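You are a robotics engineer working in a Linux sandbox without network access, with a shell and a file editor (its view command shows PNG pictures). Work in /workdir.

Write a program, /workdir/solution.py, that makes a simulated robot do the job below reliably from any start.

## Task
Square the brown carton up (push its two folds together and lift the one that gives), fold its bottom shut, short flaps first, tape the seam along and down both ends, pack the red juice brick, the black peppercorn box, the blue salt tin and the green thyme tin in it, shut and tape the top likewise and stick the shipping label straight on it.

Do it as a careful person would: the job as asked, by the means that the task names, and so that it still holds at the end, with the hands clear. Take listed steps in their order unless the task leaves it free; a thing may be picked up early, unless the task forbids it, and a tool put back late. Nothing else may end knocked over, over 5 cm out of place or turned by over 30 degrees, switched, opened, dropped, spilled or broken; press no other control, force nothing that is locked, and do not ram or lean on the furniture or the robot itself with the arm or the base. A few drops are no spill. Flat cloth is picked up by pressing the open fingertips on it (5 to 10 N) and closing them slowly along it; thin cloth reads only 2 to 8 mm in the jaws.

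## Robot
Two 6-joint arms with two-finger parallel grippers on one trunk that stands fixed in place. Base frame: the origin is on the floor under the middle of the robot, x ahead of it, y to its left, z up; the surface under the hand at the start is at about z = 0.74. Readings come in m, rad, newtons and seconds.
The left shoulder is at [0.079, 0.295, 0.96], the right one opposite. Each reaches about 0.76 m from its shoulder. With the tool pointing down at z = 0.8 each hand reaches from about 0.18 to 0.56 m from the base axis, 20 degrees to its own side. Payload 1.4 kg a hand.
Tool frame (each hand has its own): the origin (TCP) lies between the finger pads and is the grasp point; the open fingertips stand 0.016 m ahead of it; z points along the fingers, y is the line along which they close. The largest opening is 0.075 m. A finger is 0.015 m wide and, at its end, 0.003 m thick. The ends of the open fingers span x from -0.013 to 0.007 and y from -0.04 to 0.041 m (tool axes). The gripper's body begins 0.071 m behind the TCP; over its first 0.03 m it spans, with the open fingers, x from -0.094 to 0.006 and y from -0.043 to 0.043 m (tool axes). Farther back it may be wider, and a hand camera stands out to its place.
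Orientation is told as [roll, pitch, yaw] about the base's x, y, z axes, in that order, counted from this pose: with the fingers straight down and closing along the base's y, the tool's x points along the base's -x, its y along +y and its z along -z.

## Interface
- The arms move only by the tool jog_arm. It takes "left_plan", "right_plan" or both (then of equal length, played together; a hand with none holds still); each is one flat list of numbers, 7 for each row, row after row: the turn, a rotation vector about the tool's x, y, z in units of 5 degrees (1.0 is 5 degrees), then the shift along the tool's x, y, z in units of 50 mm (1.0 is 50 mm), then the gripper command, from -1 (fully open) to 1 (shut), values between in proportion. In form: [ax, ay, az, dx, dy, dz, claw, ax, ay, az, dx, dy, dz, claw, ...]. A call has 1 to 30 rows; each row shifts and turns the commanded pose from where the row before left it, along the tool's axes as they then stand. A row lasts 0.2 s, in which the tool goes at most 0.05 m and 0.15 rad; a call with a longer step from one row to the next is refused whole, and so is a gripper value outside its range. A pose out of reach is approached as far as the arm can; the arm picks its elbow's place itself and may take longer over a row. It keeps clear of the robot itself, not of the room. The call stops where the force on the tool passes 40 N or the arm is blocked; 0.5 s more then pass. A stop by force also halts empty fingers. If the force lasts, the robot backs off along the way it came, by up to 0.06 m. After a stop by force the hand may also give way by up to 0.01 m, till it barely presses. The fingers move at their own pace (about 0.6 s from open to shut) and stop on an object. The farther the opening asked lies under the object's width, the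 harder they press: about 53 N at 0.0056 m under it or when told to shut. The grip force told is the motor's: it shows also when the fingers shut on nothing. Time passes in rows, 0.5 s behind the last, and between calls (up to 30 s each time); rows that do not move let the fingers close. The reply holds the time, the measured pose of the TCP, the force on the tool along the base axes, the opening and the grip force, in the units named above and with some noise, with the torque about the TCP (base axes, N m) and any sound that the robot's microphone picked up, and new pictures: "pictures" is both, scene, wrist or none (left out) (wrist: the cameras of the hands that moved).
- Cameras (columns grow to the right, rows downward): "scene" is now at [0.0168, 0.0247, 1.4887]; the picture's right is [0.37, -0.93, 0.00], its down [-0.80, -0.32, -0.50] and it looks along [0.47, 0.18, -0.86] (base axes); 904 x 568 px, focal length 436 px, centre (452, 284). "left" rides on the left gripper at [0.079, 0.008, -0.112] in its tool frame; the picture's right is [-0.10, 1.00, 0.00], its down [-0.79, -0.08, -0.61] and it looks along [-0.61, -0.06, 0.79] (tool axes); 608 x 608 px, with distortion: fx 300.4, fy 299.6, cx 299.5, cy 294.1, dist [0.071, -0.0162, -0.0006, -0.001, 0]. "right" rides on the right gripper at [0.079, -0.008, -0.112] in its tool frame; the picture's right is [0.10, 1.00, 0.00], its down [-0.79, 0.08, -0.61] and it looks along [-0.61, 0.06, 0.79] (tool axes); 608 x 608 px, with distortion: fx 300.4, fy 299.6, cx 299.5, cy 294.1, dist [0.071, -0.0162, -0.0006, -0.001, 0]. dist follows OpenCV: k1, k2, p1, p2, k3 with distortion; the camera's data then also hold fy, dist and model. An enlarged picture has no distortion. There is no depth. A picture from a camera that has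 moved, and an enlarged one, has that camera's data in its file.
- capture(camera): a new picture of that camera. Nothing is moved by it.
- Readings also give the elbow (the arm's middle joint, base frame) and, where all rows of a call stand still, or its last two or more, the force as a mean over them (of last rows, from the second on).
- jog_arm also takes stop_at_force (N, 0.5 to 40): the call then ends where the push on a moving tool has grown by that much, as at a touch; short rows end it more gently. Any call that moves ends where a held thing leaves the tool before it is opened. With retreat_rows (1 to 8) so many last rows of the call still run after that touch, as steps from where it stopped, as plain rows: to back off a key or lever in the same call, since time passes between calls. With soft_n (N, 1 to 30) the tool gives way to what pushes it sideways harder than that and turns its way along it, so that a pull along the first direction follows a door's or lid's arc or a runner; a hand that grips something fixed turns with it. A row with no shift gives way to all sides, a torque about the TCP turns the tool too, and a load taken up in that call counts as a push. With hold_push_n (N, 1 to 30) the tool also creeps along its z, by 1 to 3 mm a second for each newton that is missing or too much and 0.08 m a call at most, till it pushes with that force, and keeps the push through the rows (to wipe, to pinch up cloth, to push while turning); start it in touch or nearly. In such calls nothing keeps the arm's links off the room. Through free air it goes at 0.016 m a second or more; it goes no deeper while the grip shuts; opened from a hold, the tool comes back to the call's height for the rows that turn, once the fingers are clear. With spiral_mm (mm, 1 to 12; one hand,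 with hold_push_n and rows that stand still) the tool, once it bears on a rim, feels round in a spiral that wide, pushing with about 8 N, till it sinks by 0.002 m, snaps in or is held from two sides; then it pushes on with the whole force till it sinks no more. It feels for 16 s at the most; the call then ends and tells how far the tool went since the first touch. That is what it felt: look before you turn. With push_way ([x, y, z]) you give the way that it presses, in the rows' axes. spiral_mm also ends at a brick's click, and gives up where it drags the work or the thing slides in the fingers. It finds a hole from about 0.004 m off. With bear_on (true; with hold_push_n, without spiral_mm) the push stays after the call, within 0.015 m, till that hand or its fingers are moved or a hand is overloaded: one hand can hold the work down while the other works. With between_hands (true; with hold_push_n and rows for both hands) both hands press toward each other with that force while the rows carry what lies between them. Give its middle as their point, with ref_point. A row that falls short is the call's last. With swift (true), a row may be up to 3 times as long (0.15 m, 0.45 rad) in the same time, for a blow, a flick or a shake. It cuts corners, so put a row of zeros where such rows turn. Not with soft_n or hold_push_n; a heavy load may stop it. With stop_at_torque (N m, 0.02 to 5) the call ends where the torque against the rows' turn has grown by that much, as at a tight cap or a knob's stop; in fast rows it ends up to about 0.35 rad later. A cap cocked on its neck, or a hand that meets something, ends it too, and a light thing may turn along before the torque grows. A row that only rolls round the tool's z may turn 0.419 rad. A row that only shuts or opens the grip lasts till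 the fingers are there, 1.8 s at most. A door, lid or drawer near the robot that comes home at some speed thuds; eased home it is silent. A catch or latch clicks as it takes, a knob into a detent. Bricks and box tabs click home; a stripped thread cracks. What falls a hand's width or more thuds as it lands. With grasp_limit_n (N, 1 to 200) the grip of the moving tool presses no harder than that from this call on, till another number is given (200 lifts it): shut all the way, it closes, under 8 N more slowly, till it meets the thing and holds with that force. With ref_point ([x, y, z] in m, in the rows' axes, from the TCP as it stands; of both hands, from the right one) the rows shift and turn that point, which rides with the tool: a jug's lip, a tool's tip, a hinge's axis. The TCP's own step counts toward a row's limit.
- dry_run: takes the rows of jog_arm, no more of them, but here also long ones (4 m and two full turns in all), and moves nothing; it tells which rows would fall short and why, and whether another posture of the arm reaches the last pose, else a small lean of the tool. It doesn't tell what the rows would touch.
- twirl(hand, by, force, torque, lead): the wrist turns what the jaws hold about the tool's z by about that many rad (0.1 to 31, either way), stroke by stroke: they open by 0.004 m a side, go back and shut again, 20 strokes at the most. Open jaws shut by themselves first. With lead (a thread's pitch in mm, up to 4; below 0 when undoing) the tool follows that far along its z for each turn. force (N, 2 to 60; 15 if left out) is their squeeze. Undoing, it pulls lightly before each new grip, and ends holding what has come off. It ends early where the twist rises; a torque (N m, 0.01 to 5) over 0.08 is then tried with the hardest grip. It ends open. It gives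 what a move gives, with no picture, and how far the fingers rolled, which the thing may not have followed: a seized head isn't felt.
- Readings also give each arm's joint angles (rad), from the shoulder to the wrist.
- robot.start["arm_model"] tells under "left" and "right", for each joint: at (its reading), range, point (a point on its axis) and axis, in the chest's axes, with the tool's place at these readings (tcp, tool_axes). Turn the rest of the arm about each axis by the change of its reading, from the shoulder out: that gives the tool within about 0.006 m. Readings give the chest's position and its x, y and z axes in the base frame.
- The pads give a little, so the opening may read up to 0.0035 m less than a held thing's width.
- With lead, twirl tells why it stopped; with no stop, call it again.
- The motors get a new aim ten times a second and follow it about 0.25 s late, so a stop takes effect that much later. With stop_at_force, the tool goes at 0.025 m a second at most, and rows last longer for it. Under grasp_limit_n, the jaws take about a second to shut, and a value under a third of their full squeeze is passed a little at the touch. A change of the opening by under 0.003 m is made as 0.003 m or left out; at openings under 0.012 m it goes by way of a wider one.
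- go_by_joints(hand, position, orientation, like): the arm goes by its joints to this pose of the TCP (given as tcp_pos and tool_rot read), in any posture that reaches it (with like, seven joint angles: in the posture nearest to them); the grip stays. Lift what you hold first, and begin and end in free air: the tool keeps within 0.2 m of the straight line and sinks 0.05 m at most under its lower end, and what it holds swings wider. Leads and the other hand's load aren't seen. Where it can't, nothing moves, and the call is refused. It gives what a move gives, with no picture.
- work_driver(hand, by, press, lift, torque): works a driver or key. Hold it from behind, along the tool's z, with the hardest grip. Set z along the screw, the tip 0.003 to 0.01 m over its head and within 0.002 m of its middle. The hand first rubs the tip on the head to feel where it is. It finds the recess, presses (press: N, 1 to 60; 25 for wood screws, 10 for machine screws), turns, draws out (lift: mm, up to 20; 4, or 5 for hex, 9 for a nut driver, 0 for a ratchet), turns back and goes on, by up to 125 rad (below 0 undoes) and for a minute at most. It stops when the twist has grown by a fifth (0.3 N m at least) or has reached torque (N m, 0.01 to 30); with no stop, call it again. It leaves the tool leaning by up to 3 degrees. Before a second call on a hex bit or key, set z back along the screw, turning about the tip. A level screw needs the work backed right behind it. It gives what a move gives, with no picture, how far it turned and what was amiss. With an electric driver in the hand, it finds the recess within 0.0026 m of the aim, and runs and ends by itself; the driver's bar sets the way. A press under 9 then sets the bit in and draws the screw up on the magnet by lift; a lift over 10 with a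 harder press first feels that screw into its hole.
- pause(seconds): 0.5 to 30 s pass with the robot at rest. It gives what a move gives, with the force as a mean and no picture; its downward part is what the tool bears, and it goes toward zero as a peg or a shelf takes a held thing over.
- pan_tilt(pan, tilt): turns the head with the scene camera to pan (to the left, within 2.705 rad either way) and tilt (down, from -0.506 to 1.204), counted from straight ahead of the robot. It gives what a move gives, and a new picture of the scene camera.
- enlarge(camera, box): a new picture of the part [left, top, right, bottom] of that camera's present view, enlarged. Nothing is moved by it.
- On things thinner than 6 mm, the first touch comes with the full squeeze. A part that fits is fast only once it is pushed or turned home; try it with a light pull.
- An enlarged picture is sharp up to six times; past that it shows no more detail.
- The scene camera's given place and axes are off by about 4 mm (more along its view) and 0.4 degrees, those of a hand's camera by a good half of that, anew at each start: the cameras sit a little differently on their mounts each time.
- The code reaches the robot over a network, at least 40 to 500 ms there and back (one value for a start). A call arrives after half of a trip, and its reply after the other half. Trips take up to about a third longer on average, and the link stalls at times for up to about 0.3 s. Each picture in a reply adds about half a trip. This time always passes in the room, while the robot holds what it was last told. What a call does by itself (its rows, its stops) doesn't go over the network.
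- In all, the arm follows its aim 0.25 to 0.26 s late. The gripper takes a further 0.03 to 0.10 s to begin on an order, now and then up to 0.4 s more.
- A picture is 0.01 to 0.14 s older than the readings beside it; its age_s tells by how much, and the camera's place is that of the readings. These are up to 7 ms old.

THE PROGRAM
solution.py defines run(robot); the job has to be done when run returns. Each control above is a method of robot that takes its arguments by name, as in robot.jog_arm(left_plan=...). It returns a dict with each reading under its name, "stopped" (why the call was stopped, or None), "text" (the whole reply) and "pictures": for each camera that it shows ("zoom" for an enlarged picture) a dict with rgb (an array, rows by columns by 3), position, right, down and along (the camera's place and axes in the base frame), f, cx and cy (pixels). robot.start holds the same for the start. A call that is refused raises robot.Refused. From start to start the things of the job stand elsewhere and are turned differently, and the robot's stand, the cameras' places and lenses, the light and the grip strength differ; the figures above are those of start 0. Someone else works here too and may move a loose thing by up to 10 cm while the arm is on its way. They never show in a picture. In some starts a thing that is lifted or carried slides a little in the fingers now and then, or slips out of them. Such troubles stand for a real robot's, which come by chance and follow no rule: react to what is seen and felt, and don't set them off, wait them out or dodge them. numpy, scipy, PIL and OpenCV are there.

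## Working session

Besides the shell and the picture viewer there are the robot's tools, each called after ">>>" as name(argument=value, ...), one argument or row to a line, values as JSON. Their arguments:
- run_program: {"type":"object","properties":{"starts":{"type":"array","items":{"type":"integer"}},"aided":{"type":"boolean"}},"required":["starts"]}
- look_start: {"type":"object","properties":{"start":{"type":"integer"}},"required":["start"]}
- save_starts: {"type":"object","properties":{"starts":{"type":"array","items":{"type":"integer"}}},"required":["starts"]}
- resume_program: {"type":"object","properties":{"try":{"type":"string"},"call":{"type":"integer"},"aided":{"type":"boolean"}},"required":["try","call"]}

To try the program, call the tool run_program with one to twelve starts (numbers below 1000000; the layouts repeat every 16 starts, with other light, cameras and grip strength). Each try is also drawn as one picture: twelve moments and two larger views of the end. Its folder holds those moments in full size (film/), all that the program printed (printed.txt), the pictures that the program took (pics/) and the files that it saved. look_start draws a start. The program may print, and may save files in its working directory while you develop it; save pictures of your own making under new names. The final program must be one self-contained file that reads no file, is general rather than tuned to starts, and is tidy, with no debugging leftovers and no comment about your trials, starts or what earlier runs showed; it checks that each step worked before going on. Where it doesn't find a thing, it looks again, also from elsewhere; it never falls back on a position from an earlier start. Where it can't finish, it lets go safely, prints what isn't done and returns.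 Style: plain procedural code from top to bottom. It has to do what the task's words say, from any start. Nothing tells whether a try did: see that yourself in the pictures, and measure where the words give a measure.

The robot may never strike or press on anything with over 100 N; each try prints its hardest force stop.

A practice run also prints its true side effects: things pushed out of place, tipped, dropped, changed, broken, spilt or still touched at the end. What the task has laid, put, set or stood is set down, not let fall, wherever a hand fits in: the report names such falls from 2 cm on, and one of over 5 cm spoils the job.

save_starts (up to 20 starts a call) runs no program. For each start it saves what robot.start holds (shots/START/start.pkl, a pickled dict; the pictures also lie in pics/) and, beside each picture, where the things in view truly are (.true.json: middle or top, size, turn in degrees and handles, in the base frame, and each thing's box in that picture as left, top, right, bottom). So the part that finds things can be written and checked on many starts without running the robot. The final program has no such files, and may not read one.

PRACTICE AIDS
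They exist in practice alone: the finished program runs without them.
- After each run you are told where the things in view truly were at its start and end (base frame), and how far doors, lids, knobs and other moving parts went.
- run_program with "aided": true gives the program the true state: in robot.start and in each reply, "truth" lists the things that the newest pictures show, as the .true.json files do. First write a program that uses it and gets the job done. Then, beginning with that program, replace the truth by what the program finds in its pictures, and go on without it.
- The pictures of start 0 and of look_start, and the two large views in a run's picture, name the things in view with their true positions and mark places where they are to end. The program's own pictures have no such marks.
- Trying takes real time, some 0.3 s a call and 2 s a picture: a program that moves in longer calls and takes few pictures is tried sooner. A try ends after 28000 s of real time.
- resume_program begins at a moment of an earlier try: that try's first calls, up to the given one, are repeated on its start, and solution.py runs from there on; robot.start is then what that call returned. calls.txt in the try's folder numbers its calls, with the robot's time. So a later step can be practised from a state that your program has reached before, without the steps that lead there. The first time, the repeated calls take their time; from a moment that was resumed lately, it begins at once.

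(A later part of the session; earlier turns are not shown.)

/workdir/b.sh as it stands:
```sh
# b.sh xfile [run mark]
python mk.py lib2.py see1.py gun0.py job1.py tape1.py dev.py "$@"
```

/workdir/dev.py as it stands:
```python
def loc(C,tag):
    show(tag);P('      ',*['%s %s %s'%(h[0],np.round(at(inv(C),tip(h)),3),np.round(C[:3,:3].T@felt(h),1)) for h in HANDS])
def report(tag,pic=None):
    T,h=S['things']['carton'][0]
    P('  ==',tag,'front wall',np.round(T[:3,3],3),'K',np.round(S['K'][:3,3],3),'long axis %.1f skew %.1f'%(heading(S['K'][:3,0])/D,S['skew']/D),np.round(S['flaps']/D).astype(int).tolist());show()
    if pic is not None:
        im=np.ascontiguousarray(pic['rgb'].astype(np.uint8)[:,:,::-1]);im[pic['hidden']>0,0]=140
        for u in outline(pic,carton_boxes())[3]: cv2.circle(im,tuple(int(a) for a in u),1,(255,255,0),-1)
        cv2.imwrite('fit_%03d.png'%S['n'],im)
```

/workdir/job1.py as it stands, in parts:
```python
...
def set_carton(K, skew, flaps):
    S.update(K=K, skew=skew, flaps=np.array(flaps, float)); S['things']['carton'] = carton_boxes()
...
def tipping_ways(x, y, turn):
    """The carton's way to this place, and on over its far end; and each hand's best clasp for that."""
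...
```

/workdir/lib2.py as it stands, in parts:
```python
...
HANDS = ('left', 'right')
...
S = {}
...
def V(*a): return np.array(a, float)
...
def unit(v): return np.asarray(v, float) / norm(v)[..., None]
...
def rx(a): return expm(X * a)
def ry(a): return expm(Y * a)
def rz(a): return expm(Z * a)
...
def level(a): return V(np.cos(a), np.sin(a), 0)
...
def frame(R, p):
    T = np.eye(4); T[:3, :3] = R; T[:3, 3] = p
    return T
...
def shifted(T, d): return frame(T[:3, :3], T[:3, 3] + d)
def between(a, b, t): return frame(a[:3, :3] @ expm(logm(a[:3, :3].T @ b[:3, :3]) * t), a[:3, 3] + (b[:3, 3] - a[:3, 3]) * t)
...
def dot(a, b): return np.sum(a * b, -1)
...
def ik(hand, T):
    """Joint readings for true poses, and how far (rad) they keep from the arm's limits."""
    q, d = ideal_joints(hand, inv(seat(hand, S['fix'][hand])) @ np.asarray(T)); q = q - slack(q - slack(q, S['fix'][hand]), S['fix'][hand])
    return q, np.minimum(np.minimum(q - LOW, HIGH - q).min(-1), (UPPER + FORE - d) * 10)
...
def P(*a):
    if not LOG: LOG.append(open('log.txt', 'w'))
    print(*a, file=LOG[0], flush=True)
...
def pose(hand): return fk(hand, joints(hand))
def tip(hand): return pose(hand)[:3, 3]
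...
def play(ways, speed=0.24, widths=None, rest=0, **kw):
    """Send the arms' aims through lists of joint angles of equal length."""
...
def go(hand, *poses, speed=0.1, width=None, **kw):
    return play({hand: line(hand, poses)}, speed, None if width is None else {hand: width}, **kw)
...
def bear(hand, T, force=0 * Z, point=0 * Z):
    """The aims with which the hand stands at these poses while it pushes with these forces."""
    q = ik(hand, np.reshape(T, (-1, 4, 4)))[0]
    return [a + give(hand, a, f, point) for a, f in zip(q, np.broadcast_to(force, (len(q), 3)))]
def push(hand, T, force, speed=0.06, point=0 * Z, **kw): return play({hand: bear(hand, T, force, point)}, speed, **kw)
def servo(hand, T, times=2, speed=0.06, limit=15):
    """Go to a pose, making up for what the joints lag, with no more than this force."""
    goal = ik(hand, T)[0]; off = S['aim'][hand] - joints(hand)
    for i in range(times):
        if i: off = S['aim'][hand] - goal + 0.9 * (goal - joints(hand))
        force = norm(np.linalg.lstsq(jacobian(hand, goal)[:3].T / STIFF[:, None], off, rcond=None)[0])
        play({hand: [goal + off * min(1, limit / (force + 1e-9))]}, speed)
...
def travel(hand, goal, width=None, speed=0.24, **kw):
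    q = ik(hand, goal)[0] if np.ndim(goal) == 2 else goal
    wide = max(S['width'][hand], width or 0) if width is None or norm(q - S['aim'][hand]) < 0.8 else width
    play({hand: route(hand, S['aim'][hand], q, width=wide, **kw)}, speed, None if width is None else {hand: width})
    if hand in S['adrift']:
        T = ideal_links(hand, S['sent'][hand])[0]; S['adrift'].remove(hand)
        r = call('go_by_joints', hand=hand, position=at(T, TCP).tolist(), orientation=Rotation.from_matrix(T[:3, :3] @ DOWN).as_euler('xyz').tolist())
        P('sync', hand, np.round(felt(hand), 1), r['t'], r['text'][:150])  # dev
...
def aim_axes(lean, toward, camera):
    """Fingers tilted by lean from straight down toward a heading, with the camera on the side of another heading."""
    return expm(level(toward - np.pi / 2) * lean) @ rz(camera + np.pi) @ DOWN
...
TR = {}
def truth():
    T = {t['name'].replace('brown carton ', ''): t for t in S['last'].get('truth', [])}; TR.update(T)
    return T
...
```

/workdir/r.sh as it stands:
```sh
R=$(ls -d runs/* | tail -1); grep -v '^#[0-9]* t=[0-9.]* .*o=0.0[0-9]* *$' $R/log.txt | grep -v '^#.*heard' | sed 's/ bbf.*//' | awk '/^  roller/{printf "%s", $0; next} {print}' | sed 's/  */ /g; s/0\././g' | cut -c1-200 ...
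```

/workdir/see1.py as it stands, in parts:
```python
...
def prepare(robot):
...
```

>>> resume_program(
  try="062_start6",
  call=303,
  aided=true,
)

```text
start 6: the program ran to its end; ended at 849 s after 240 calls; force stops 0; side effects: none; picture: runs/067_start6/film.png
truly, at the start (base frame, m): brown carton middle [0.505, 0.1, 0.742], turned -90.0 degrees; red juice brick middle [0.398, 0.269, 0.758], turned 2.0 degrees; brown carton inside top [0.458, 0.1, 0.818], turned -90.0 degrees; black peppercorn box middle [0.41, 0.37, 0.755], turned 0.0 degrees; blue salt tin middle [0.594, 0.443, 0.76], turned -133.0 degrees; green thyme tin middle [0.488, 0.39, 0.759], turned -179.0 degrees; shipping label middle [0.65, 0.3, 0.815], turned -90.0 degrees; brown carton back bottom flap middle [0.414, -0.05, 0.751], turned to 0.0 degrees (shut 90.0, open 0.0); brown carton front bottom flap middle [0.414, 0.1, 0.742], turned to 0.0 degrees (shut 90.0, open 0.0); brown carton left bottom flap middle [0.418, 0.13, 0.748], turned to 0.0 degrees (shut 90.0, open 0.0); brown carton right bottom flap middle [0.418, -0.08, 0.744], turned to -0.0 degrees (shut 90.0, open 0.0); brown carton back wall middle [0.505, -0.05, 0.751], turned to 178.0 degrees (shut 90.0, open 0.0); brown carton left wall middle [0.505, 0.13, 0.748], turned to 2.0 degrees (shut 90.0, open 0.0); brown carton back top flap middle [0.596, -0.05, 0.751], turned to 0.0 degrees (shut 90.0, open 0.0); brown carton left top flap middle [0.592, 0.13, 0.748], turned to 0.0 degrees (shut 90.0, open 0.0); brown carton front top flap middle [0.596, 0.1, 0.742], turned to 0.0 degrees (shut 90.0, open 0.0)
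truly, at the end (base frame, m): brown carton middle [0.378, -0.037, 0.869], turned -12.0 degrees; red juice brick middle [0.398, 0.269, 0.758], turned 2.0 degrees; brown carton inside top [0.394, 0.038, 0.916], turned -12.0 degrees; black peppercorn box middle [0.41, 0.37, 0.755], turned 0.0 degrees; blue salt tin middle [0.594, 0.443, 0.76], turned -133.0 degrees; green thyme tin middle [0.488, 0.39, 0.759], turned -179.0 degrees; shipping label middle [0.65, 0.3, 0.815], turned -90.0 degrees; red tape gun middle [0.553, -0.281, 0.769], turned 60.0 degrees; blue thyme pot middle [0.475, -0.47, 0.76], turned 90.0 degrees; brown carton front top flap middle [0.378, -0.037, 0.778], turned to 0.7 degrees (shut 90.0, open 0.0); black vinegar pot middle [0.55, -0.47, 0.76], turned 90.0 degrees; green chives pot middle [0.4, -0.545, 0.76], turned 90.0 degrees; brown carton front bottom flap middle [0.386, 0.0, 0.922], turned to 90.2 degrees (shut 90.0, open 0.0); brown carton right wall middle [0.501, 0.014, 0.869], turned to 87.4 degrees (shut 90.0, open 0.0); white salt pot middle [0.55, -0.545, 0.76], turned 90.0 degrees; brown carton right bottom flap middle [0.464, 0.024, 0.918], turned to 89.9 degrees (shut 90.0, open 0.0)
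truly, parts that move: brown carton back bottom flap turns from 90 (shut) to 0 (open) degrees: 0 at the start, 0 to 90.3 on the way, 90.3 at the end; brown carton front bottom flap turns from 90 (shut) to 0 (open) degrees: 0 at the start, 0 to 90.3 on the way, 90.2 at the end; brown carton left bottom flap turns from 90 (shut) to 0 (open) degrees: 0 at the start, 0 to 90 on the way, 90 at the end; brown carton right bottom flap turns from 90 (shut) to 0 (open) degrees: -0 at the start, -0 to 90 on the way, 89.9 at the end; brown carton back wall turns from 90 (shut) to 0 (open) degrees: 178 at the start, 178 to 178 on the way, 178 at the end; brown carton left wall turns from 90 (shut) to 0 (open) degrees: 2 at the start, 2 to 2 on the way, 2 at the end; brown carton back top flap turns from 90 (shut) to 0 (open) degrees: 0 at the start, 0 to 0 on the way, 0 at the end; brown carton left top flap turns from 90 (shut) to 0 (open) degrees: 0 at the start, 0 to 0 on the way, 0 at the end
```

```bash
cd /workdir && sh r.sh | grep -E 'ROW|!!' | tail -70
```

```text
ROW 0 4.1 4.0 4.3 4.7 5.2 5.0 4.7 4.7
ROW 5 4.0 4.5 4.6 4.9 5.3 5.0 4.8 4.9
ROW 10 3.8 4.6 4.6 5.1 5.2 4.8 3.9 4.2
ROW 16 3.8 4.7 4.4 4.7 4.5 5.1 4.0 3.7
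ROW 24 3.9 3.6 3.9 4.7 4.0 3.9 3.7 4.1
```

```bash
cd /workdir && cat > x13.py <<'E'
def run(robot):
    st=prepare(robot)
    w=0.045;h='left';s=1
    for lx in (0,6,14,24):
      row=[]
      for ly in (-24,-12,0,12,20,26,34):
        c=TR['brown carton'];a=c['yaw']*D;mid=V(*c['centre'])+level(a+np.pi/2)*0.07675;p=V(mid[0],mid[1],0.925)
        best=None
        for t in range(0,360,15):
          R=rz(t*D)@aim_axes(0,0,np.pi)@ry(-ly*D)@rx(lx*D)
          low=np.sign(-R[2,1]) if lx else 0
          T=frame(R,p-R[:,1]*low*w/2);m=ik(h,shifted(T,0.02*Z))[1]
          if best is None or m>best[0]: best=m,T,Y*low*w/2
        m,T,pt=best
        if m<0.03: row.append('   --');continue
        travel(h,shifted(T,0.015*Z),w,skip=['carton']);push(h,T,-6*Z,point=pt);a0=tip(h);c0=V(*TR['brown carton']['centre'])
        d=level(a)*(1 if p[0]<0.41 else -1)
        push(h,shifted(T,0.015*d),-6*Z+2.5*d,point=pt);b=tip(h);c1=V(*TR['brown carton']['centre']);push(h,pose(h),0*Z);go(h,shifted(pose(h),0.025*Z))
        row.append('%3.0f/%2.0f'%(1e3*dot(c1-c0,d),1e3*dot(b-a0,d)))
      P('ROW',lx,' '.join(row))
E
sh b.sh x13.py 062 taped && python mock.py 6 && grep -E 'ROW|check' log.txt | cut -c1-200
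```

```text
runs/062_start6 call 303
ROW 0   0/31    --    --    --    --    --   0/33
ROW 6    --    --    --    --    --    --   0/33
ROW 14    --    --    --    --    --    --   0/32
ROW 24   0/29   0/31   0/33    --   0/33   0/33   0/32
```

>>> resume_program(
  try="062_start6",
  call=303,
  aided=true,
)

```text
start 6: the program ran to its end; ended at 658 s after 120 calls; force stops 0; side effects: none; picture: runs/068_start6/film.png
truly, at the start (base frame, m): brown carton middle [0.505, 0.1, 0.742], turned -90.0 degrees; red juice brick middle [0.398, 0.269, 0.758], turned 2.0 degrees; brown carton inside top [0.458, 0.1, 0.818], turned -90.0 degrees; black peppercorn box middle [0.41, 0.37, 0.755], turned 0.0 degrees; blue salt tin middle [0.594, 0.443, 0.76], turned -133.0 degrees; green thyme tin middle [0.488, 0.39, 0.759], turned -179.0 degrees; shipping label middle [0.65, 0.3, 0.815], turned -90.0 degrees; brown carton back bottom flap middle [0.414, -0.05, 0.751], turned to 0.0 degrees (shut 90.0, open 0.0); brown carton front bottom flap middle [0.414, 0.1, 0.742], turned to 0.0 degrees (shut 90.0, open 0.0); brown carton left bottom flap middle [0.418, 0.13, 0.748], turned to 0.0 degrees (shut 90.0, open 0.0); brown carton right bottom flap middle [0.418, -0.08, 0.744], turned to -0.0 degrees (shut 90.0, open 0.0); brown carton back wall middle [0.505, -0.05, 0.751], turned to 178.0 degrees (shut 90.0, open 0.0); brown carton left wall middle [0.505, 0.13, 0.748], turned to 2.0 degrees (shut 90.0, open 0.0); brown carton back top flap middle [0.596, -0.05, 0.751], turned to 0.0 degrees (shut 90.0, open 0.0); brown carton left top flap middle [0.592, 0.13, 0.748], turned to 0.0 degrees (shut 90.0, open 0.0); brown carton front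 top flap middle [0.596, 0.1, 0.742], turned to 0.0 degrees (shut 90.0, open 0.0)
truly, at the end (base frame, m): brown carton middle [0.385, -0.122, 0.869], turned -27.0 degrees; red juice brick middle [0.398, 0.269, 0.758], turned 2.0 degrees; brown carton inside top [0.419, -0.054, 0.916], turned -27.0 degrees; black peppercorn box middle [0.41, 0.37, 0.755], turned 0.0 degrees; blue salt tin middle [0.594, 0.443, 0.76], turned -133.0 degrees; green thyme tin middle [0.488, 0.39, 0.759], turned -179.0 degrees; shipping label middle [0.65, 0.3, 0.815], turned -90.0 degrees; brown carton front bottom flap middle [0.402, -0.088, 0.922], turned to 90.2 degrees (shut 90.0, open 0.0); brown carton left bottom flap middle [0.36, -0.026, 0.918], turned to 89.9 degrees (shut 90.0, open 0.0); brown carton back bottom flap middle [0.442, -0.022, 0.922], turned to 90.2 degrees (shut 90.0, open 0.0); brown carton right bottom flap middle [0.484, -0.085, 0.918], turned to 89.9 degrees (shut 90.0, open 0.0); brown carton left wall middle [0.327, -0.007, 0.869], turned to 87.4 degrees (shut 90.0, open 0.0); brown carton back wall middle [0.46, 0.012, 0.869], turned to 92.6 degrees (shut 90.0, open 0.0); brown carton right wall middle [0.517, -0.103, 0.869], turned to 87.4 degrees (shut 90.0, open 0.0); brown carton front top flap middle [0.385, -0.122, 0.778], turned to 1.3 degrees (shut 90.0, open 0.0); brown carton left top flap middle [0.327, -0.007, 0.782], turned to -0.0 degrees (shut 90.0, open 0.0)
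truly, parts that move: brown carton back bottom flap turns from 90 (shut) to 0 (open) degrees: 0 at the start, 0 to 90.3 on the way, 90.2 at the end; brown carton front bottom flap turns from 90 (shut) to 0 (open) degrees: 0 at the start, 0 to 90.3 on the way, 90.2 at the end; brown carton left bottom flap turns from 90 (shut) to 0 (open) degrees: 0 at the start, 0 to 90 on the way, 89.9 at the end; brown carton right bottom flap turns from 90 (shut) to 0 (open) degrees: -0 at the start, -0 to 90 on the way, 89.9 at the end; brown carton back wall turns from 90 (shut) to 0 (open) degrees: 178 at the start, 92.6 to 178 on the way, 92.6 at the end; brown carton left wall turns from 90 (shut) to 0 (open) degrees: 2 at the start, 2 to 87.4 on the way, 87.4 at the end; brown carton back top flap turns from 90 (shut) to 0 (open) degrees: 0 at the start, -0.9 to 0.3 on the way, -0.3 at the end; brown carton left top flap turns from 90 (shut) to 0 (open) degrees: 0 at the start, 0 to 0 on the way, -0 at the end
```

```bash
cd /workdir && sh r.sh | grep -E 'ROW|!!' | tail -70
```

```text
ROW 0 16/16 9/12 -- -- 8/ 8 16/17 6/ 8
ROW 6 5/ 8 20/21 -- -- 9/ 9 6/ 9 3/ 5
ROW 14 5/ 9 21/23 10/12 4/ 8 11/20 2/ 6 3/ 7
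ROW 24 7/ 9 8/10 20/21 3/ 6 1/ 4 1/ 4 2/ 5
```

```bash
cd /workdir && ls runs/066_start6/film runs/066_start6/pics; grep -E '^#' runs/066_start6/log.txt | sed -n 1,24p | cut -c1-250; sed -n 305,322p runs/066_start6/calls.txt | cut -c1-150
```

```text
runs/066_start6/film:
00_476s.png
01_476s.png
02_503s.png
03_503s.png
04_516s.png
05_516s.png
06_544s.png
07_544s.png
08_551s.png
09_551s.png
10_552s.png
11_552s.png

runs/066_start6/pics:
357_zoom.json
357_zoom.png
380_scene.json
380_scene.png
381_zoom.json
381_zoom.png
401_scene.json
401_scene.png
402_zoom.json
402_zoom.png
#304 t=480.9 l p=[0.4554 0.1037 0.8568] F=[-0.2 -1.1  0.1] o=0.0448
#305 t=484.6 r p=[ 0.3788 -0.1155  0.8558] F=[-0.5  0.   0.2] o=0.0448
#306 t=485.8 l p=[0.444  0.0836 0.857 ] F=[ 0.7 -1.3 -0.3] o=0.0448
#307 t=486.7 l p=[0.445  0.0842 0.8524] F=[ 0.  -0.7 -0.9] o=0.0448
#308 t=487.9 r p=[ 0.3779 -0.0978  0.8536] F=[-0.4  0.1 -1.2] o=0.0448
#309 t=488.8 r p=[ 0.3803 -0.098   0.8528] F=[-0.  -0.  -0.9] o=0.0448
#310 t=490.8 l p=[0.4343 0.0708 0.8519] F=[ 0.5 -7.8 -0.3] o=0.0448 | r p=[ 0.3938 -0.0876  0.86  ] F=[ 1.8  9.2 -1.9] o=0.0448
#311 t=492.4 l p=[0.4175 0.0774 0.8521] F=[-1.1 -3.9 -0.9] o=0.0448 | r p=[ 0.4227 -0.082   0.8543] F=[ 0.3  8.1 -0.3] o=0.0448
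#312 t=493.3 l p=[0.416  0.0768 0.8526] F=[-0.9 -6.8 -0.8] o=0.0448 | r p=[ 0.4225 -0.0811  0.8539] F=[ 0.1 10.4 -0.2] o=0.0448
#313 t=494.4 l p=[0.4143 0.0771 0.8705] F=[-0.7 -7.  -0.6] o=0.0448 | r p=[ 0.425  -0.0807  0.8683] F=[-0.7  9.  -0.7] o=0.0448
#314 t=495.7 l p=[0.4097 0.0775 0.8905] F=[-1.1 -6.5  0. ] o=0.0448 | r p=[ 0.4178 -0.0806  0.8891] F=[-1.2  8.4 -0.1] o=0.0448
#315 t=497.1 l p=[0.4053 0.0778 0.903 ] F=[-1.1 -6.4  0.7] o=0.0448 | r p=[ 0.4138 -0.0803  0.9023] F=[-2.2  7.  -0.2] o=0.0448
#316 t=498.5 l p=[0.4022 0.0777 0.9115] F=[-1.2 -6.5  0.5] o=0.0448 | r p=[ 0.411  -0.0806  0.9075] F=[-1.8  7.4  0.9] o=0.0448
#317 t=499.9 l p=[0.4006 0.0786 0.9104] F=[-0.3 -8.2  0.7] o=0.0448 | r p=[ 0.4091 -0.0799  0.9132] F=[-0.8  8.9  0. ] o=0.0448
#318 t=501.2 l p=[0.3985 0.0781 0.8958] F=[-0.3 -8.   0.9] o=0.0448 | r p=[ 0.4071 -0.0806  0.8961] F=[-0.3  9.4  0.4] o=0.0448
#319 t=502.5 l p=[0.3995 0.0782 0.8724] F=[-0.1 -8.3  0.8] o=0.0448 | r p=[ 0.4073 -0.0802  0.8724] F=[-0.8  8.9  0.6] o=0.0448
#320 t=503.7 l p=[0.3996 0.078  0.8552] F=[-0.1 -8.4  0.7] o=0.0448 | r p=[ 0.4071 -0.0805  0.8529] F=[0.  9.7 0.1] o=0.0448
#321 t=505.1 l p=[0.4004 0.0797 0.8516] F=[-0.5 -0.1  0.9] o=0.0448 | r p=[ 0.4082 -0.0819  0.8508] F=[0.5 1.5 0.2] o=0.0448
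#322 t=506.6 l p=[0.4018 0.1115 0.8557] F=[-1.6  2.   0.7] o=0.0448 | r p=[ 0.4096 -0.1126  0.8543] F=[-0.8 -1.7  0.3] o=0.0448
#323 t=511.5 l p=[0.3175 0.3826 1.1494] F=[-1.1  0.   0.9] o=0.0448
#324 t=516.2 r p=[ 0.3191 -0.3762  1.1383] F=[-1.1  0.1  1.3] o=0.0448
#327 t=524.7 r p=[0.2731 0.0444 0.9564] F=[ 0.3 -0.7 -0.2] o=0.0400
#328 t=526.4 r p=[0.3241 0.0431 0.9603] F=[0.8 0.4 0.3] o=0.0400
#329 t=527.3 r p=[0.3243 0.045  0.9549] F=[0.5 0.2 0.8] o=0.0400
305 484.6 s jog_arm
306 485.8 s jog_arm
307 486.7 s jog_arm
308 487.9 s jog_arm
309 488.8 s jog_arm
310 490.8 s jog_arm
311 492.4 s jog_arm
312 493.3 s jog_arm
313 494.4 s jog_arm
314 495.7 s jog_arm
315 497.1 s jog_arm
316 498.5 s jog_arm
317 499.9 s jog_arm
318 501.2 s jog_arm
319 502.5 s jog_arm
320 503.7 s jog_arm
321 505.1 s jog_arm
322 506.6 s jog_arm
```

```bash
cd /workdir && cat >> dev.py <<'E'
def true_K():
    c=TR['brown carton'];a=c['yaw']*D;mid=V(*c['centre'])+level(a+np.pi/2)*0.07675
    set_carton(frame(rz(a+np.pi)@rx(np.pi),V(mid[0],mid[1],S['K'][2,3])),S['skew'],S['flaps'])
E
cat > x13.py <<'E'
def run(robot):
    st=prepare(robot);K0=S['K']
    for trial,force in enumerate((9,9,16)):
        S['K']=K0;true_K()
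        goal,L,R=[p for p,_ in tipping_ways(0.42,0,2*D)]
        def hold(k, force, speed=0.08):
            F = force * unit((L[k] - R[k])[:3, 3]); play({'left': bear('left', L[k], -F), 'right': bear('right', R[k], F)}, speed)
            loc(np.eye(4), k);P('    ft',S['last']['left_ft_force'],S['last']['right_ft_force'],'z',pose('left')[:3,2],pose('right')[:3,2],'y',pose('left')[:3,1],pose('right')[:3,1])
        travel('left', L[0], 0.045); travel('right', R[0], 0.045)
        for hand, W in zip(HANDS, (L, R)): servo(hand, between(W[0], W[1], 0.5))
        hold(1, 5, 0.03); hold(2, 6, 0.04); hold(2, force)
        for k in (3,3,3,4,5,4,3,2): hold(k,force,0.04);
        hold(2,0)
        play({h:bear(h,shifted(W[2],s*0.04*Y)) for h,W,s in (('left',L,1),('right',R,-1))})
E
sh b.sh x13.py 062 taped && python mock.py 6
```

```text
runs/062_start6 call 303Traceback (most recent call last):
  File "/workdir/mock.py", line 38, in <module>
    G['run'](Mock())
    ~~~~~~~~^^^^^^^^
  File "<string>", line 841, in run
  File "<string>", line 244, in travel
  File "<string>", line 240, in route
sol.Failed: no free way for the right hand
```

>>> resume_program(
  try="062_start6",
  call=303,
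  aided=true,
)

```text
start 6: the program ran to its end; ended at 556 s after 57 calls; force stops 0; side effects: none; picture: runs/069_start6/film.png
truly, at the start (base frame, m): brown carton middle [0.505, 0.1, 0.742], turned -90.0 degrees; red juice brick middle [0.398, 0.269, 0.758], turned 2.0 degrees; brown carton inside top [0.458, 0.1, 0.818], turned -90.0 degrees; black peppercorn box middle [0.41, 0.37, 0.755], turned 0.0 degrees; blue salt tin middle [0.594, 0.443, 0.76], turned -133.0 degrees; green thyme tin middle [0.488, 0.39, 0.759], turned -179.0 degrees; shipping label middle [0.65, 0.3, 0.815], turned -90.0 degrees; brown carton back bottom flap middle [0.414, -0.05, 0.751], turned to 0.0 degrees (shut 90.0, open 0.0); brown carton front bottom flap middle [0.414, 0.1, 0.742], turned to 0.0 degrees (shut 90.0, open 0.0); brown carton left bottom flap middle [0.418, 0.13, 0.748], turned to 0.0 degrees (shut 90.0, open 0.0); brown carton right bottom flap middle [0.418, -0.08, 0.744], turned to -0.0 degrees (shut 90.0, open 0.0); brown carton back wall middle [0.505, -0.05, 0.751], turned to 178.0 degrees (shut 90.0, open 0.0); brown carton left wall middle [0.505, 0.13, 0.748], turned to 2.0 degrees (shut 90.0, open 0.0); brown carton back top flap middle [0.596, -0.05, 0.751], turned to 0.0 degrees (shut 90.0, open 0.0); brown carton left top flap middle [0.592, 0.13, 0.748], turned to 0.0 degrees (shut 90.0, open 0.0); brown carton front top flap middle [0.596, 0.1, 0.742], turned to 0.0 degrees (shut 90.0, open 0.0)
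truly, at the end (base frame, m): brown carton middle [0.419, -0.078, 0.869], turned 2.0 degrees; red juice brick middle [0.398, 0.269, 0.758], turned 2.0 degrees; brown carton inside top [0.416, -0.001, 0.916], turned 2.0 degrees; black peppercorn box middle [0.41, 0.37, 0.755], turned 0.0 degrees; blue salt tin middle [0.594, 0.443, 0.76], turned -133.0 degrees; green thyme tin middle [0.488, 0.39, 0.759], turned -179.0 degrees; shipping label middle [0.65, 0.3, 0.815], turned -90.0 degrees; brown carton back wall middle [0.419, 0.076, 0.869], turned to 92.6 degrees (shut 90.0, open 0.0); brown carton front top flap middle [0.419, -0.078, 0.778], turned to -0.0 degrees (shut 90.0, open 0.0); brown carton back top flap middle [0.419, 0.076, 0.778], turned to -0.1 degrees (shut 90.0, open 0.0); brown carton front bottom flap middle [0.418, -0.039, 0.922], turned to 90.1 degrees (shut 90.0, open 0.0); brown carton back bottom flap middle [0.421, 0.038, 0.922], turned to 90.1 degrees (shut 90.0, open 0.0); brown carton left bottom flap middle [0.351, -0.005, 0.918], turned to 89.8 degrees (shut 90.0, open 0.0); brown carton left wall middle [0.313, -0.005, 0.869], turned to 87.4 degrees (shut 90.0, open 0.0); brown carton right bottom flap middle [0.488, 0.004, 0.918], turned to 89.8 degrees (shut 90.0, open 0.0); brown carton right wall middle [0.526, 0.004, 0.869], turned to 87.4 degrees (shut 90.0, open 0.0)
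truly, parts that move: brown carton back bottom flap turns from 90 (shut) to 0 (open) degrees: 0 at the start, 0 to 90.3 on the way, 90.1 at the end; brown carton front bottom flap turns from 90 (shut) to 0 (open) degrees: 0 at the start, 0 to 90.3 on the way, 90.1 at the end; brown carton left bottom flap turns from 90 (shut) to 0 (open) degrees: 0 at the start, 0 to 90 on the way, 89.8 at the end; brown carton right bottom flap turns from 90 (shut) to 0 (open) degrees: -0 at the start, -0 to 90 on the way, 89.8 at the end; brown carton back wall turns from 90 (shut) to 0 (open) degrees: 178 at the start, 92.6 to 178 on the way, 92.6 at the end; brown carton left wall turns from 90 (shut) to 0 (open) degrees: 2 at the start, 2 to 87.4 on the way, 87.4 at the end; brown carton back top flap turns from 90 (shut) to 0 (open) degrees: 0 at the start, -0.6 to 0.3 on the way, -0.1 at the end; brown carton left top flap turns from 90 (shut) to 0 (open) degrees: 0 at the start, 0 to 0 on the way, 0 at the end
```

```bash
cd /workdir && sh r.sh | awk '/^ T/{printf "%s",$0;next} /^ l/{printf "%s",$0;next} {print}' | sed 's/ z \[.*//' | tail -70; sh r.sh | grep ' ft ' | sed -n '3p;4p;7p;8p'
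```

```text
 chose left [140, 25] .012 {}
 chose right [150, 25] .012 {}
 T 1 ([.389, -.083, .874], -16.0, 92) l [.43 .073 .853] [ .5 -8.1 -.4] r [ .385 -.086 .857] [ 2.1 9.3 -1.2] ft [3.0, 8.1, -.9] [.2, -8.5, -.7]
 T 2 ([.424, -.079, .872], .0, 91) l [.42 .078 .853] [-1. -4.3 -1. ] r [ .421 -.081 .854] [-.1 7.3 -.5] ft [2.7, 4.2, -2.5] [-3.3, -6.5, 2.4]
 T 2 ([.424, -.079, .871], 1.0, 91) l [.418 .078 .853] [-.5 -7.5 -.5] r [ .421 -.08 .853] [-.3 9.7 -.6] ft [-.3, 6.8, -1.8] [-2.5, -8.9, .6]
 T 3 ([.426, -.079, .885], 2.0, 90) l [.417 .078 .87 ] [-.1 -7.7 .2] r [ .423 -.08 .867] [-.5 8.6 -.3] ft [1.0, 7.7, -3.7] [2.0, -8.4, -7.1]
 T 3 ([.426, -.079, .885], 2.0, 90) l [.417 .078 .87 ] [-.1 -7.7 .2] r [ .423 -.08 .867] [-.6 8.6 -.3] ft [2.0, 7.4, -3.4] [1.9, -7.4, -5.2]
 T 3 ([.426, -.079, .885], 2.0, 90) l [.417 .078 .87 ] [-.1 -7.7 .2] r [ .423 -.08 .867] [-.5 8.6 -.3] ft [.6, 6.8, -3.2] [1.9, -8.4, -6.1]
 T 4 ([.404, -.079, .869], 2.0, 90) l [.411 .079 .89 ] [-1.4 -6.8 -.3] r [ .417 -.08 .89 ] [-.8 8.2 .3] ft [1.1, 8.3, -4.6] [-1.0, -8.4, -.4]
 T 5 ([.404, -.079, .869], 2.0, 90) l [.407 .079 .903] [-1. -6.9 .7] r [ .413 -.08 .902] [-1.5 7.2 .4] ft [-2.7, 7.4, -5.5] [-.7, -8.6, -3.8]
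 T 4 ([.405, -.079, .869], 3.0, 90) l [.412 .078 .904] [ .8 -9.6 -.7] r [ .42 -.08 .903] [-.5 9.4 -.7] ft [-.4, 1.1, 3.7] [.5, -9.4, 3.6]
 T 3 ([.406, -.079, .869], 3.0, 90) l [.414 .078 .904] [ 2.3 -12.1 -6.2] r [ .417 -.079 .906] [ 1.9 12.5 -8.4] ft [-2.4, 11.8, 8.4] [-4.7, -11.3, 12.2]
 T 2 ([.406, -.079, .869], 3.0, 90) l [.413 .078 .89 ] [ 2.2 -12.5 -8.5] r [ .419 -.08 .887] [ 1.5 12.7 -9.7] ft [-3.6, 1.4, 9.2] [-2.3, -11.5, 9.9]
 T 2 ([.407, -.078, .869], 3.0, 90) l [.419 .08 .86 ] [ .1 -1. -2. ] r [ .425 -.081 .86 ] [ .5 1.7 -2. ] ft [1.9, .8, -2.8] [.6, -1.4, 1.5]
 chose left [140, 25] .012 {}
 chose right [150, 25] .012 {}
 T 1 ([.408, -.078, .869], 2.0, 90) l [.398 .079 .859] [ .9 -6.9 -1. ] r [ .404 -.08 .859] [ .9 6.1 -1. ] ft [.2, 6.8, 3.0] [-1.1, -6.0, 3.1]
 T 2 ([.423, -.078, .869], 2.0, 90) l [.414 .079 .858] [-. -6.4 -1.6] r [ .419 -.08 .859] [ .2 7.6 -1.7] ft [-4.7, 5.4, 2.4] [-3.3, -6.7, 2.6]
 T 2 ([.425, -.078, .869], 2.0, 90) l [.415 .079 .858] [ .4 -9.5 -1.3] r [ .42 -.079 .859] [-. 9.8 -1.9] ft [-3.0, 8.6, 3.5] [-1.6, -8.6, 3.9]
 T 3 ([.425, -.078, .877], 2.0, 90) l [.415 .079 .868] [ .7 -8.7 -.1] r [ .42 -.079 .868] [-.1 8.7 -.9] ft [-1.7, 7.4, -2.8] [1.0, -9.1, -3.4]
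 T 3 ([.425, -.078, .877], 2.0, 90) l [.415 .079 .868] [ .6 -8.6 -.1] r [ .42 -.079 .868] [-.1 8.7 -.9] ft [-.3, 8.2, -4.3] [1.4, -9.3, -4.4]
 T 3 ([.425, -.078, .877], 2.0, 90) l [.415 .079 .868] [ .6 -8.6 -.1] r [ .42 -.079 .868] [-.1 8.6 -.9] ft [.6, 7.9, -4.1] [1.7, -8.3, -4.9]
 T 4 ([.418, -.078, .87], 2.0, 90) l [.412 .079 .889] [-.9 -7.3 -.2] r [ .415 -.079 .888] [-1.4 7.5 -.8] ft [-1.6, 7.0, -5.5] [-.7, -7.8, -4.8]
 T 5 ([.418, -.078, .869], 2.0, 90) l [.407 .079 .902] [-1. -7. .6] r [ .413 -.079 .903] [-1.5 6.9 .2] ft [-2.2, 7.2, -3.7] [-.7, -7.1, -3.9]
 T 4 ([.419, -.078, .869], 3.0, 90) l [.413 .079 .904] [ .7 -9.8 -.8] r [ .42 -.079 .904] [ .2 9.4 -.4] ft [.0, 8.7, 2.1] [.4, -1.0, 3.9]
 T 3 ([.419, -.078, .869], 3.0, 90) l [.414 .079 .904] [ 2.1 -12.2 -6.2] r [ .417 -.079 .907] [ 2.1 12.5 -7.5] ft [-1.5, 12.4, 9.6] [-.8, -12.6, 1.1]
 T 2 ([.419, -.079, .869], 3.0, 90) l [.414 .078 .897] [ 2.2 -12.8 -1.1] r [ .418 -.08 .891] [ 1.6 13. -1.4] ft [-3.6, 13.2, 11.0] [-3.2, -12.0, 11.5]
 T 2 ([.421, -.078, .869], 3.0, 90) l [.421 .082 .862] [ .2 -1.8 -2.2] r [ .425 -.082 .859] [ .4 2.4 -1.6] ft [.4, .5, 2.1] [1.6, -1.9, 1.1]
 chose left [140, 25] .012 {}
 chose right [150, 25] .012 {}
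 T 1 ([.421, -.078, .869], 2.0, 90) l [.41 .079 .858] [ 1.2 -6.6 -.9] r [ .417 -.08 .859] [ .9 6.2 -1.1] ft [-3.3, 7.3, 4.2] [-.1, -4.4, 4.5]
 T 2 ([.423, -.079, .869], 2.0, 90) l [.412 .079 .858] [ .5 -6.6 -1.5] r [ .419 -.08 .859] [ 1.1 8.1 -1. ] ft [-4.0, 7.3, 4.1] [-4.2, -7.0, 4.5]
 T 2 ([.423, -.079, .869], 1.0, 90) l [.412 .077 .858] [ .8 -16. -1.2] r [ .418 -.078 .86 ] [-.2 16.4 -2. ] ft [-3.1, 16.3, .9] [.6, -16.6, .0]
 T 3 ([.424, -.079, .879], 2.0, 90) l [.412 .077 .869] [ .6 -15. -.8] r [ .419 -.078 .87 ] [-.5 15.6 -1.7] ft [1.5, 14.4, -4.8] [2.9, -13.5, -4.7]
 T 3 ([.424, -.079, .879], 2.0, 90) l [.412 .077 .869] [ .7 -15.1 -.6] r [ .419 -.078 .87 ] [-.6 15.6 -1.9] ft [1.0, 13.9, -4.8] [3.1, -14.6, -4.9]
 T 3 ([.424, -.079, .879], 2.0, 90) l [.412 .077 .869] [ .7 -15.1 -.6] r [ .419 -.078 .87 ] [-.4 15.6 -1.4] ft [1.1, 14.9, -3.2] [2.8, -15.7, -4.8]
 T 4 ([.415, -.079, .869], 2.0, 90) l [.409 .077 .891] [ .4 -14.3 .4] r [ .413 -.079 .889] [-1. 14.9 -.5] ft [-1.5, 12.0, -2.8] [-.6, -13.1, -4.7]
 T 5 ([.415, -.079, .869], 2.0, 90) l [.406 .077 .901] [ -1.5 -12.3 .4] r [ .412 -.079 .902] [-2.1 13.7 -.1] ft [-1.6, 14.7, -3.5] [-.3, -14.1, -3.4]
 T 4 ([.416, -.079, .869], 3.0, 89) l [.413 .077 .905] [ .2 -15.1 -1. ] r [ .419 -.079 .903] [-.2 16.1 -.6] ft [-1.1, 15.5, 3.0] [.7, -15.5, .5]
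 T 3 ([.417, -.078, .869], 2.0, 90) l [.414 .078 .905] [ 1.7 -18.1 -5.8] r [ .415 -.078 .906] [ 1.2 18.3 -8.5] ft [-2.7, 17.7, 4.8] [.8, -19.4, 8.8]
 T 2 ([.417, -.078, .869], 2.0, 90) l [.414 .077 .904] [ 2.4 -19.4 -1.1] r [ .414 -.078 .905] [ 1.8 19.6 -14.3] ft [-4.4, 18.7, 13.4] [-6.2, -19.9, 17.8]
 T 2 ([.419, -.078, .869], 2.0, 90) l [.419 .082 .864] [ .6 -2.6 -2.5] r [ .424 -.081 .859] [ .3 1.6 -2.3] ft [-.3, 1.4, 2.1] [.9, -2.0, 4.2]
 ft [-.3, 6.8, -1.8] [-2.5, -8.9, .6] z [ .3562 -.8954 -.2671] [ .3348 .9186 -.21 ] y [-.6357 -.0228 -.7716] [.4972 .0171 .8675]
 ft [1.0, 7.7, -3.7] [2.0, -8.4, -7.1] z [ .3523 -.8947 -.2748] [ .3322 .9188 -.2131] y [-.6473 -.0208 -.7619] [.5057 .0172 .8625]
 ft [1.1, 8.3, -4.6] [-1.0, -8.4, -.4] z [ .2778 -.8941 -.3514] [ .2678 .9132 -.3072] y [-.8181 -.0285 -.5743] [.7111 .0278 .7025]
 ft [-2.7, 7.4, -5.5] [-.7, -8.6, -3.8] z [ .1792 -.8938 -.411 ] [ .1836 .9074 -.378 ] y [-.939 -.0307 -.3427] [.8653 .0332 .5001]
```

```bash
cd /workdir && cat > x13.py <<'E'
def run(robot):
    st=prepare(robot);K0=S['K']
    for trial in range(3):
        S['K']=K0;true_K()
        goal,L,R=[p for p,_ in tipping_ways(0.42,0,2*D)]
        def hold(l,r,tag,force=9,speed=0.05):
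            F = force * unit((l - r)[:3, 3]); play({'left': bear('left', l, -F), 'right': bear('right', r, F)}, speed)
            T=truth();c=lambda n:np.round(T[n]['centre'],3) if n in T else None
            P(tag,'t',S['last']['t'],c('brown carton'),c('back wall'),c('left bottom flap'),c('right bottom flap'),np.round(tip('left'),3),np.round(tip('right'),3),re.findall('heard.*',S['last']['text']))
        travel('left', L[0], 0.045); travel('right', R[0], 0.045)
        for hand, W in zip(HANDS, (L, R)): servo(hand, between(W[0], W[1], 0.5))
        hold(L[1],R[1],'in',5);hold(L[2],R[2],'sq',6);hold(L[2],R[2],'sq')
        if trial==0:
            for z in (0.01,0.02,0.03,0.04,0.05,0.06,0.03,0.0): hold(shifted(L[2],z*Z),shifted(R[2],z*Z),'up %.2f'%z)
        elif trial==1:
            hold(L[3],R[3],'3')
            for t in (0.2,0.4,0.6,0.8,1): hold(between(L[3],L[4],t),between(R[3],R[4],t),'rot %.1f'%t)
        else:
            hold(L[3],R[3],'3')
            for t in (0.2,0.4,0.6,0.8,1): hold(frame(between(L[3],L[4],t)[:3,:3],L[3][:3,3]),frame(between(R[3],R[4],t)[:3,:3],R[3][:3,3]),'pure rot %.1f'%t)
        hold(L[2],R[2],'off',0)
        play({h:bear(h,shifted(W[2],s*0.04*Y)) for h,W,s in (('left',L,1),('right',R,-1))})
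E
sh b.sh x13.py 062 taped
```

```text
runs/062_start6 call 303
```

>>> resume_program(
  try="062_start6",
  call=303,
  aided=true,
)

```text
start 6: the program ran to its end; ended at 542 s after 53 calls; force stops 0; side effects: none; picture: runs/070_start6/film.png
truly, at the start (base frame, m): brown carton middle [0.505, 0.1, 0.742], turned -90.0 degrees; red juice brick middle [0.398, 0.269, 0.758], turned 2.0 degrees; brown carton inside top [0.458, 0.1, 0.818], turned -90.0 degrees; black peppercorn box middle [0.41, 0.37, 0.755], turned 0.0 degrees; blue salt tin middle [0.594, 0.443, 0.76], turned -133.0 degrees; green thyme tin middle [0.488, 0.39, 0.759], turned -179.0 degrees; shipping label middle [0.65, 0.3, 0.815], turned -90.0 degrees; brown carton back bottom flap middle [0.414, -0.05, 0.751], turned to 0.0 degrees (shut 90.0, open 0.0); brown carton front bottom flap middle [0.414, 0.1, 0.742], turned to 0.0 degrees (shut 90.0, open 0.0); brown carton left bottom flap middle [0.418, 0.13, 0.748], turned to 0.0 degrees (shut 90.0, open 0.0); brown carton right bottom flap middle [0.418, -0.08, 0.744], turned to -0.0 degrees (shut 90.0, open 0.0); brown carton back wall middle [0.505, -0.05, 0.751], turned to 178.0 degrees (shut 90.0, open 0.0); brown carton left wall middle [0.505, 0.13, 0.748], turned to 2.0 degrees (shut 90.0, open 0.0); brown carton back top flap middle [0.596, -0.05, 0.751], turned to 0.0 degrees (shut 90.0, open 0.0); brown carton left top flap middle [0.592, 0.13, 0.748], turned to 0.0 degrees (shut 90.0, open 0.0); brown carton front top flap middle [0.596, 0.1, 0.742], turned to 0.0 degrees (shut 90.0, open 0.0)
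truly, at the end (base frame, m): brown carton middle [0.433, -0.077, 0.869], turned 2.0 degrees; red juice brick middle [0.398, 0.269, 0.758], turned 2.0 degrees; brown carton inside top [0.431, -0.001, 0.916], turned 2.0 degrees; black peppercorn box middle [0.41, 0.37, 0.755], turned 0.0 degrees; blue salt tin middle [0.594, 0.443, 0.76], turned -133.0 degrees; green thyme tin middle [0.488, 0.39, 0.759], turned -179.0 degrees; shipping label middle [0.65, 0.3, 0.815], turned -90.0 degrees; brown carton back wall middle [0.434, 0.076, 0.869], turned to 92.6 degrees (shut 90.0, open 0.0); brown carton front top flap middle [0.433, -0.077, 0.778], turned to 0.2 degrees (shut 90.0, open 0.0); brown carton back top flap middle [0.434, 0.076, 0.778], turned to 0.4 degrees (shut 90.0, open 0.0); brown carton back bottom flap middle [0.436, 0.038, 0.922], turned to 90.2 degrees (shut 90.0, open 0.0); brown carton front bottom flap middle [0.432, -0.039, 0.922], turned to 90.2 degrees (shut 90.0, open 0.0); brown carton left bottom flap middle [0.365, -0.004, 0.918], turned to 89.9 degrees (shut 90.0, open 0.0); brown carton left wall middle [0.327, -0.004, 0.869], turned to 87.4 degrees (shut 90.0, open 0.0); brown carton right bottom flap middle [0.502, 0.004, 0.918], turned to 89.9 degrees (shut 90.0, open 0.0); brown carton left top flap middle [0.327, -0.004, 0.782], turned to 0.0 degrees (shut 90.0, open 0.0)
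truly, parts that move: brown carton back bottom flap turns from 90 (shut) to 0 (open) degrees: 0 at the start, 0 to 90.3 on the way, 90.2 at the end; brown carton front bottom flap turns from 90 (shut) to 0 (open) degrees: 0 at the start, 0 to 90.3 on the way, 90.2 at the end; brown carton left bottom flap turns from 90 (shut) to 0 (open) degrees: 0 at the start, 0 to 90 on the way, 89.9 at the end; brown carton right bottom flap turns from 90 (shut) to 0 (open) degrees: -0 at the start, -0 to 90 on the way, 89.9 at the end; brown carton back wall turns from 90 (shut) to 0 (open) degrees: 178 at the start, 92.6 to 178 on the way, 92.6 at the end; brown carton left wall turns from 90 (shut) to 0 (open) degrees: 2 at the start, 2 to 87.4 on the way, 87.4 at the end; brown carton back top flap turns from 90 (shut) to 0 (open) degrees: 0 at the start, -0.1 to 0.4 on the way, 0.4 at the end; brown carton left top flap turns from 90 (shut) to 0 (open) degrees: 0 at the start, 0 to 0 on the way, 0 at the end
```

```bash
cd /workdir && sh r.sh | tail -50
```

```text
 chose left [140, 25] .012 {}
 chose right [150, 25] .012 {}
in t 49.2 [ .388 -.083 .872] [.437 .062 .869] [.346 .008 .92 ] [ .479 -.027 .92 ] [.429 .074 .852] [ .386 -.086 .858] []
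sq t 491.8 [ .423 -.08 .87 ] [.428 .074 .869] [ .357 -.005 .919] [.494 . .919] [.418 .077 .852] [ .423 -.082 .855] []
sq t 492.7 [ .424 -.079 .869] [.426 .074 .869] [ .356 -.006 .918] [.494 .001 .918] [.417 .078 .852] [ .423 -.081 .855] []
up .01 t 493.9 [ .424 -.079 .872] [.423 .074 .875] [ .356 -.008 .923] [.493 .001 .922] [.414 .078 .858] [ .423 -.08 .858] []
up .02 t 495.0 [ .426 -.079 .882] [.424 .075 .885] [ .357 -.009 .933] [.494 .002 .932] [.414 .078 .869] [ .425 -.08 .868] []
up .03 t 496.1 [ .425 -.079 .892] [.425 .075 .895] [ .357 -.008 .943] [.494 .002 .942] [.415 .078 .879] [ .424 -.08 .879] []
up .04 t 497.2 [ .426 -.079 .903] [.425 .075 .906] [ .357 -.008 .954] [.494 .002 .954] [.415 .078 .89 ] [ .425 -.08 .89 ] []
up .05 t 498.4 [ .425 -.079 .913] [.425 .075 .916] [ .357 -.008 .964] [.494 .002 .963] [.415 .078 .899] [ .425 -.08 .899] []
up .06 t 499.5 [ .426 -.079 .923] [.424 .075 .926] [ .357 -.008 .974] [.494 .002 .973] [.415 .078 .91 ] [ .425 -.08 .909] []
up .03 t 501.0 [ .424 -.079 .9 ] [.424 .075 .902] [ .356 -.007 .951] [.493 .002 .949] [.415 .078 .885] [ .423 -.08 .885] []
up .00 t 502.6 [ .423 -.079 .87 ] [.423 .075 .872] [ .355 -.007 .92 ] [.492 .002 .919] [.413 .078 .855] [ .422 -.08 .855] []
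off t 503.9 [ .424 -.079 .869] [.424 .075 .871] [ .355 -.007 .919] [.492 .002 .919] [.416 .08 .853] [ .424 -.082 .854] []
 chose left [140, 25] .012 {}
 chose right [150, 25] .012 {}
in t 512.3 [ .424 -.079 .869] [.426 .075 .869] [ .357 -.006 .918] [.494 .002 .918] [.419 .078 .861] [ .423 -.081 .858] []
sq t 513.2 [ .424 -.079 .869] [.426 .075 .869] [ .357 -.006 .918] [.494 .002 .918] [.418 .079 .861] [ .422 -.081 .858] []
sq t 514.2 [ .424 -.079 .869] [.426 .075 .869] [ .357 -.006 .918] [.494 .002 .918] [.418 .078 .861] [ .422 -.08 .859] []
3 t 515.5 [ .424 -.078 .878] [.423 .076 .879] [ .356 -.007 .929] [.493 .003 .926] [.414 .079 .872] [ .421 -.079 .868] []
rot .2 t 516.4 [ .423 -.078 .882] [.422 .076 .883] [ .358 -.007 .937] [.495 .004 .927] [.414 .078 .876] [ .42 -.079 .873] []
rot .4 t 517.3 [ .422 -.078 .884] [.424 .075 .882] [ .362 -.004 .941] [.498 .002 .923] [.412 .079 .878] [ .418 -.079 .875] []
rot .6 t 518.4 [ .422 -.078 .888] [.424 .075 .887] [ .365 -.005 .949] [.5 .002 .923] [.411 .079 .882] [ .418 -.08 .879] []
rot .8 t 519.3 [ .422 -.078 .891] [.424 .075 .89 ] [ .369 -.004 .955] [.502 .002 .922] [.411 .079 .886] [ .417 -.08 .883] []
rot 1.0 t 52.2 [ .415 -.078 .869] [.416 .075 .87 ] [ .347 -.006 .919] [.484 .002 .919] [.411 .079 .892] [ .416 -.08 .889] []
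off t 522.1 [ .42 -.078 .869] [.421 .076 .869] [ .352 -.005 .918] [.489 .003 .918] [.418 .082 .859] [ .424 -.082 .857] []
 chose left [140, 25] .012 {}
 chose right [150, 25] .012 {}
in t 53.6 [ .422 -.077 .869] [.424 .076 .869] [ .354 -.004 .918] [.492 .003 .918] [.411 .08 .858] [ .416 -.08 .858] []
sq t 531.5 [ .423 -.077 .869] [.425 .076 .869] [ .355 -.004 .918] [.493 .003 .918] [.412 .08 .858] [ .417 -.079 .858] []
sq t 532.5 [ .424 -.077 .869] [.426 .076 .869] [ .356 -.004 .918] [.493 .003 .918] [.413 .079 .858] [ .417 -.079 .858] []
3 t 533.9 [ .428 -.077 .879] [.427 .076 .881] [ .36 -.006 .93 ] [.497 .004 .928] [.414 .079 .871] [ .421 -.079 .869] []
pure rot .2 t 534.8 [ .426 -.077 .877] [.425 .076 .878] [ .361 -.006 .931] [.498 .004 .922] [.412 .079 .869] [ .419 -.079 .867] []
pure rot .4 t 535.7 [ .428 -.078 .878] [.428 .076 .879] [ .365 -.005 .934] [.501 .003 .921] [.413 .079 .871] [ .42 -.079 .869] []
pure rot .6 t 536.8 [ .429 -.078 .881] [.43 .076 .881] [ .367 -.005 .938] [.503 .003 .921] [.414 .079 .868] [ .421 -.079 .871] []
pure rot .8 t 537.7 [ .43 -.077 .881] [.431 .076 .881] [ .369 -.004 .939] [.505 .003 .921] [.414 .079 .868] [ .422 -.079 .872] []
pure rot 1.0 t 538.8 [ .43 -.077 .882] [.431 .076 .882] [ .369 -.005 .94 ] [.505 .003 .921] [.413 .079 .866] [ .422 -.079 .872] []
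off t 54.5 [ .433 -.077 .869] [.434 .076 .869] [ .365 -.004 .918] [.502 .004 .918] [.42 .081 .86 ] [ .427 -.081 .858] []
```

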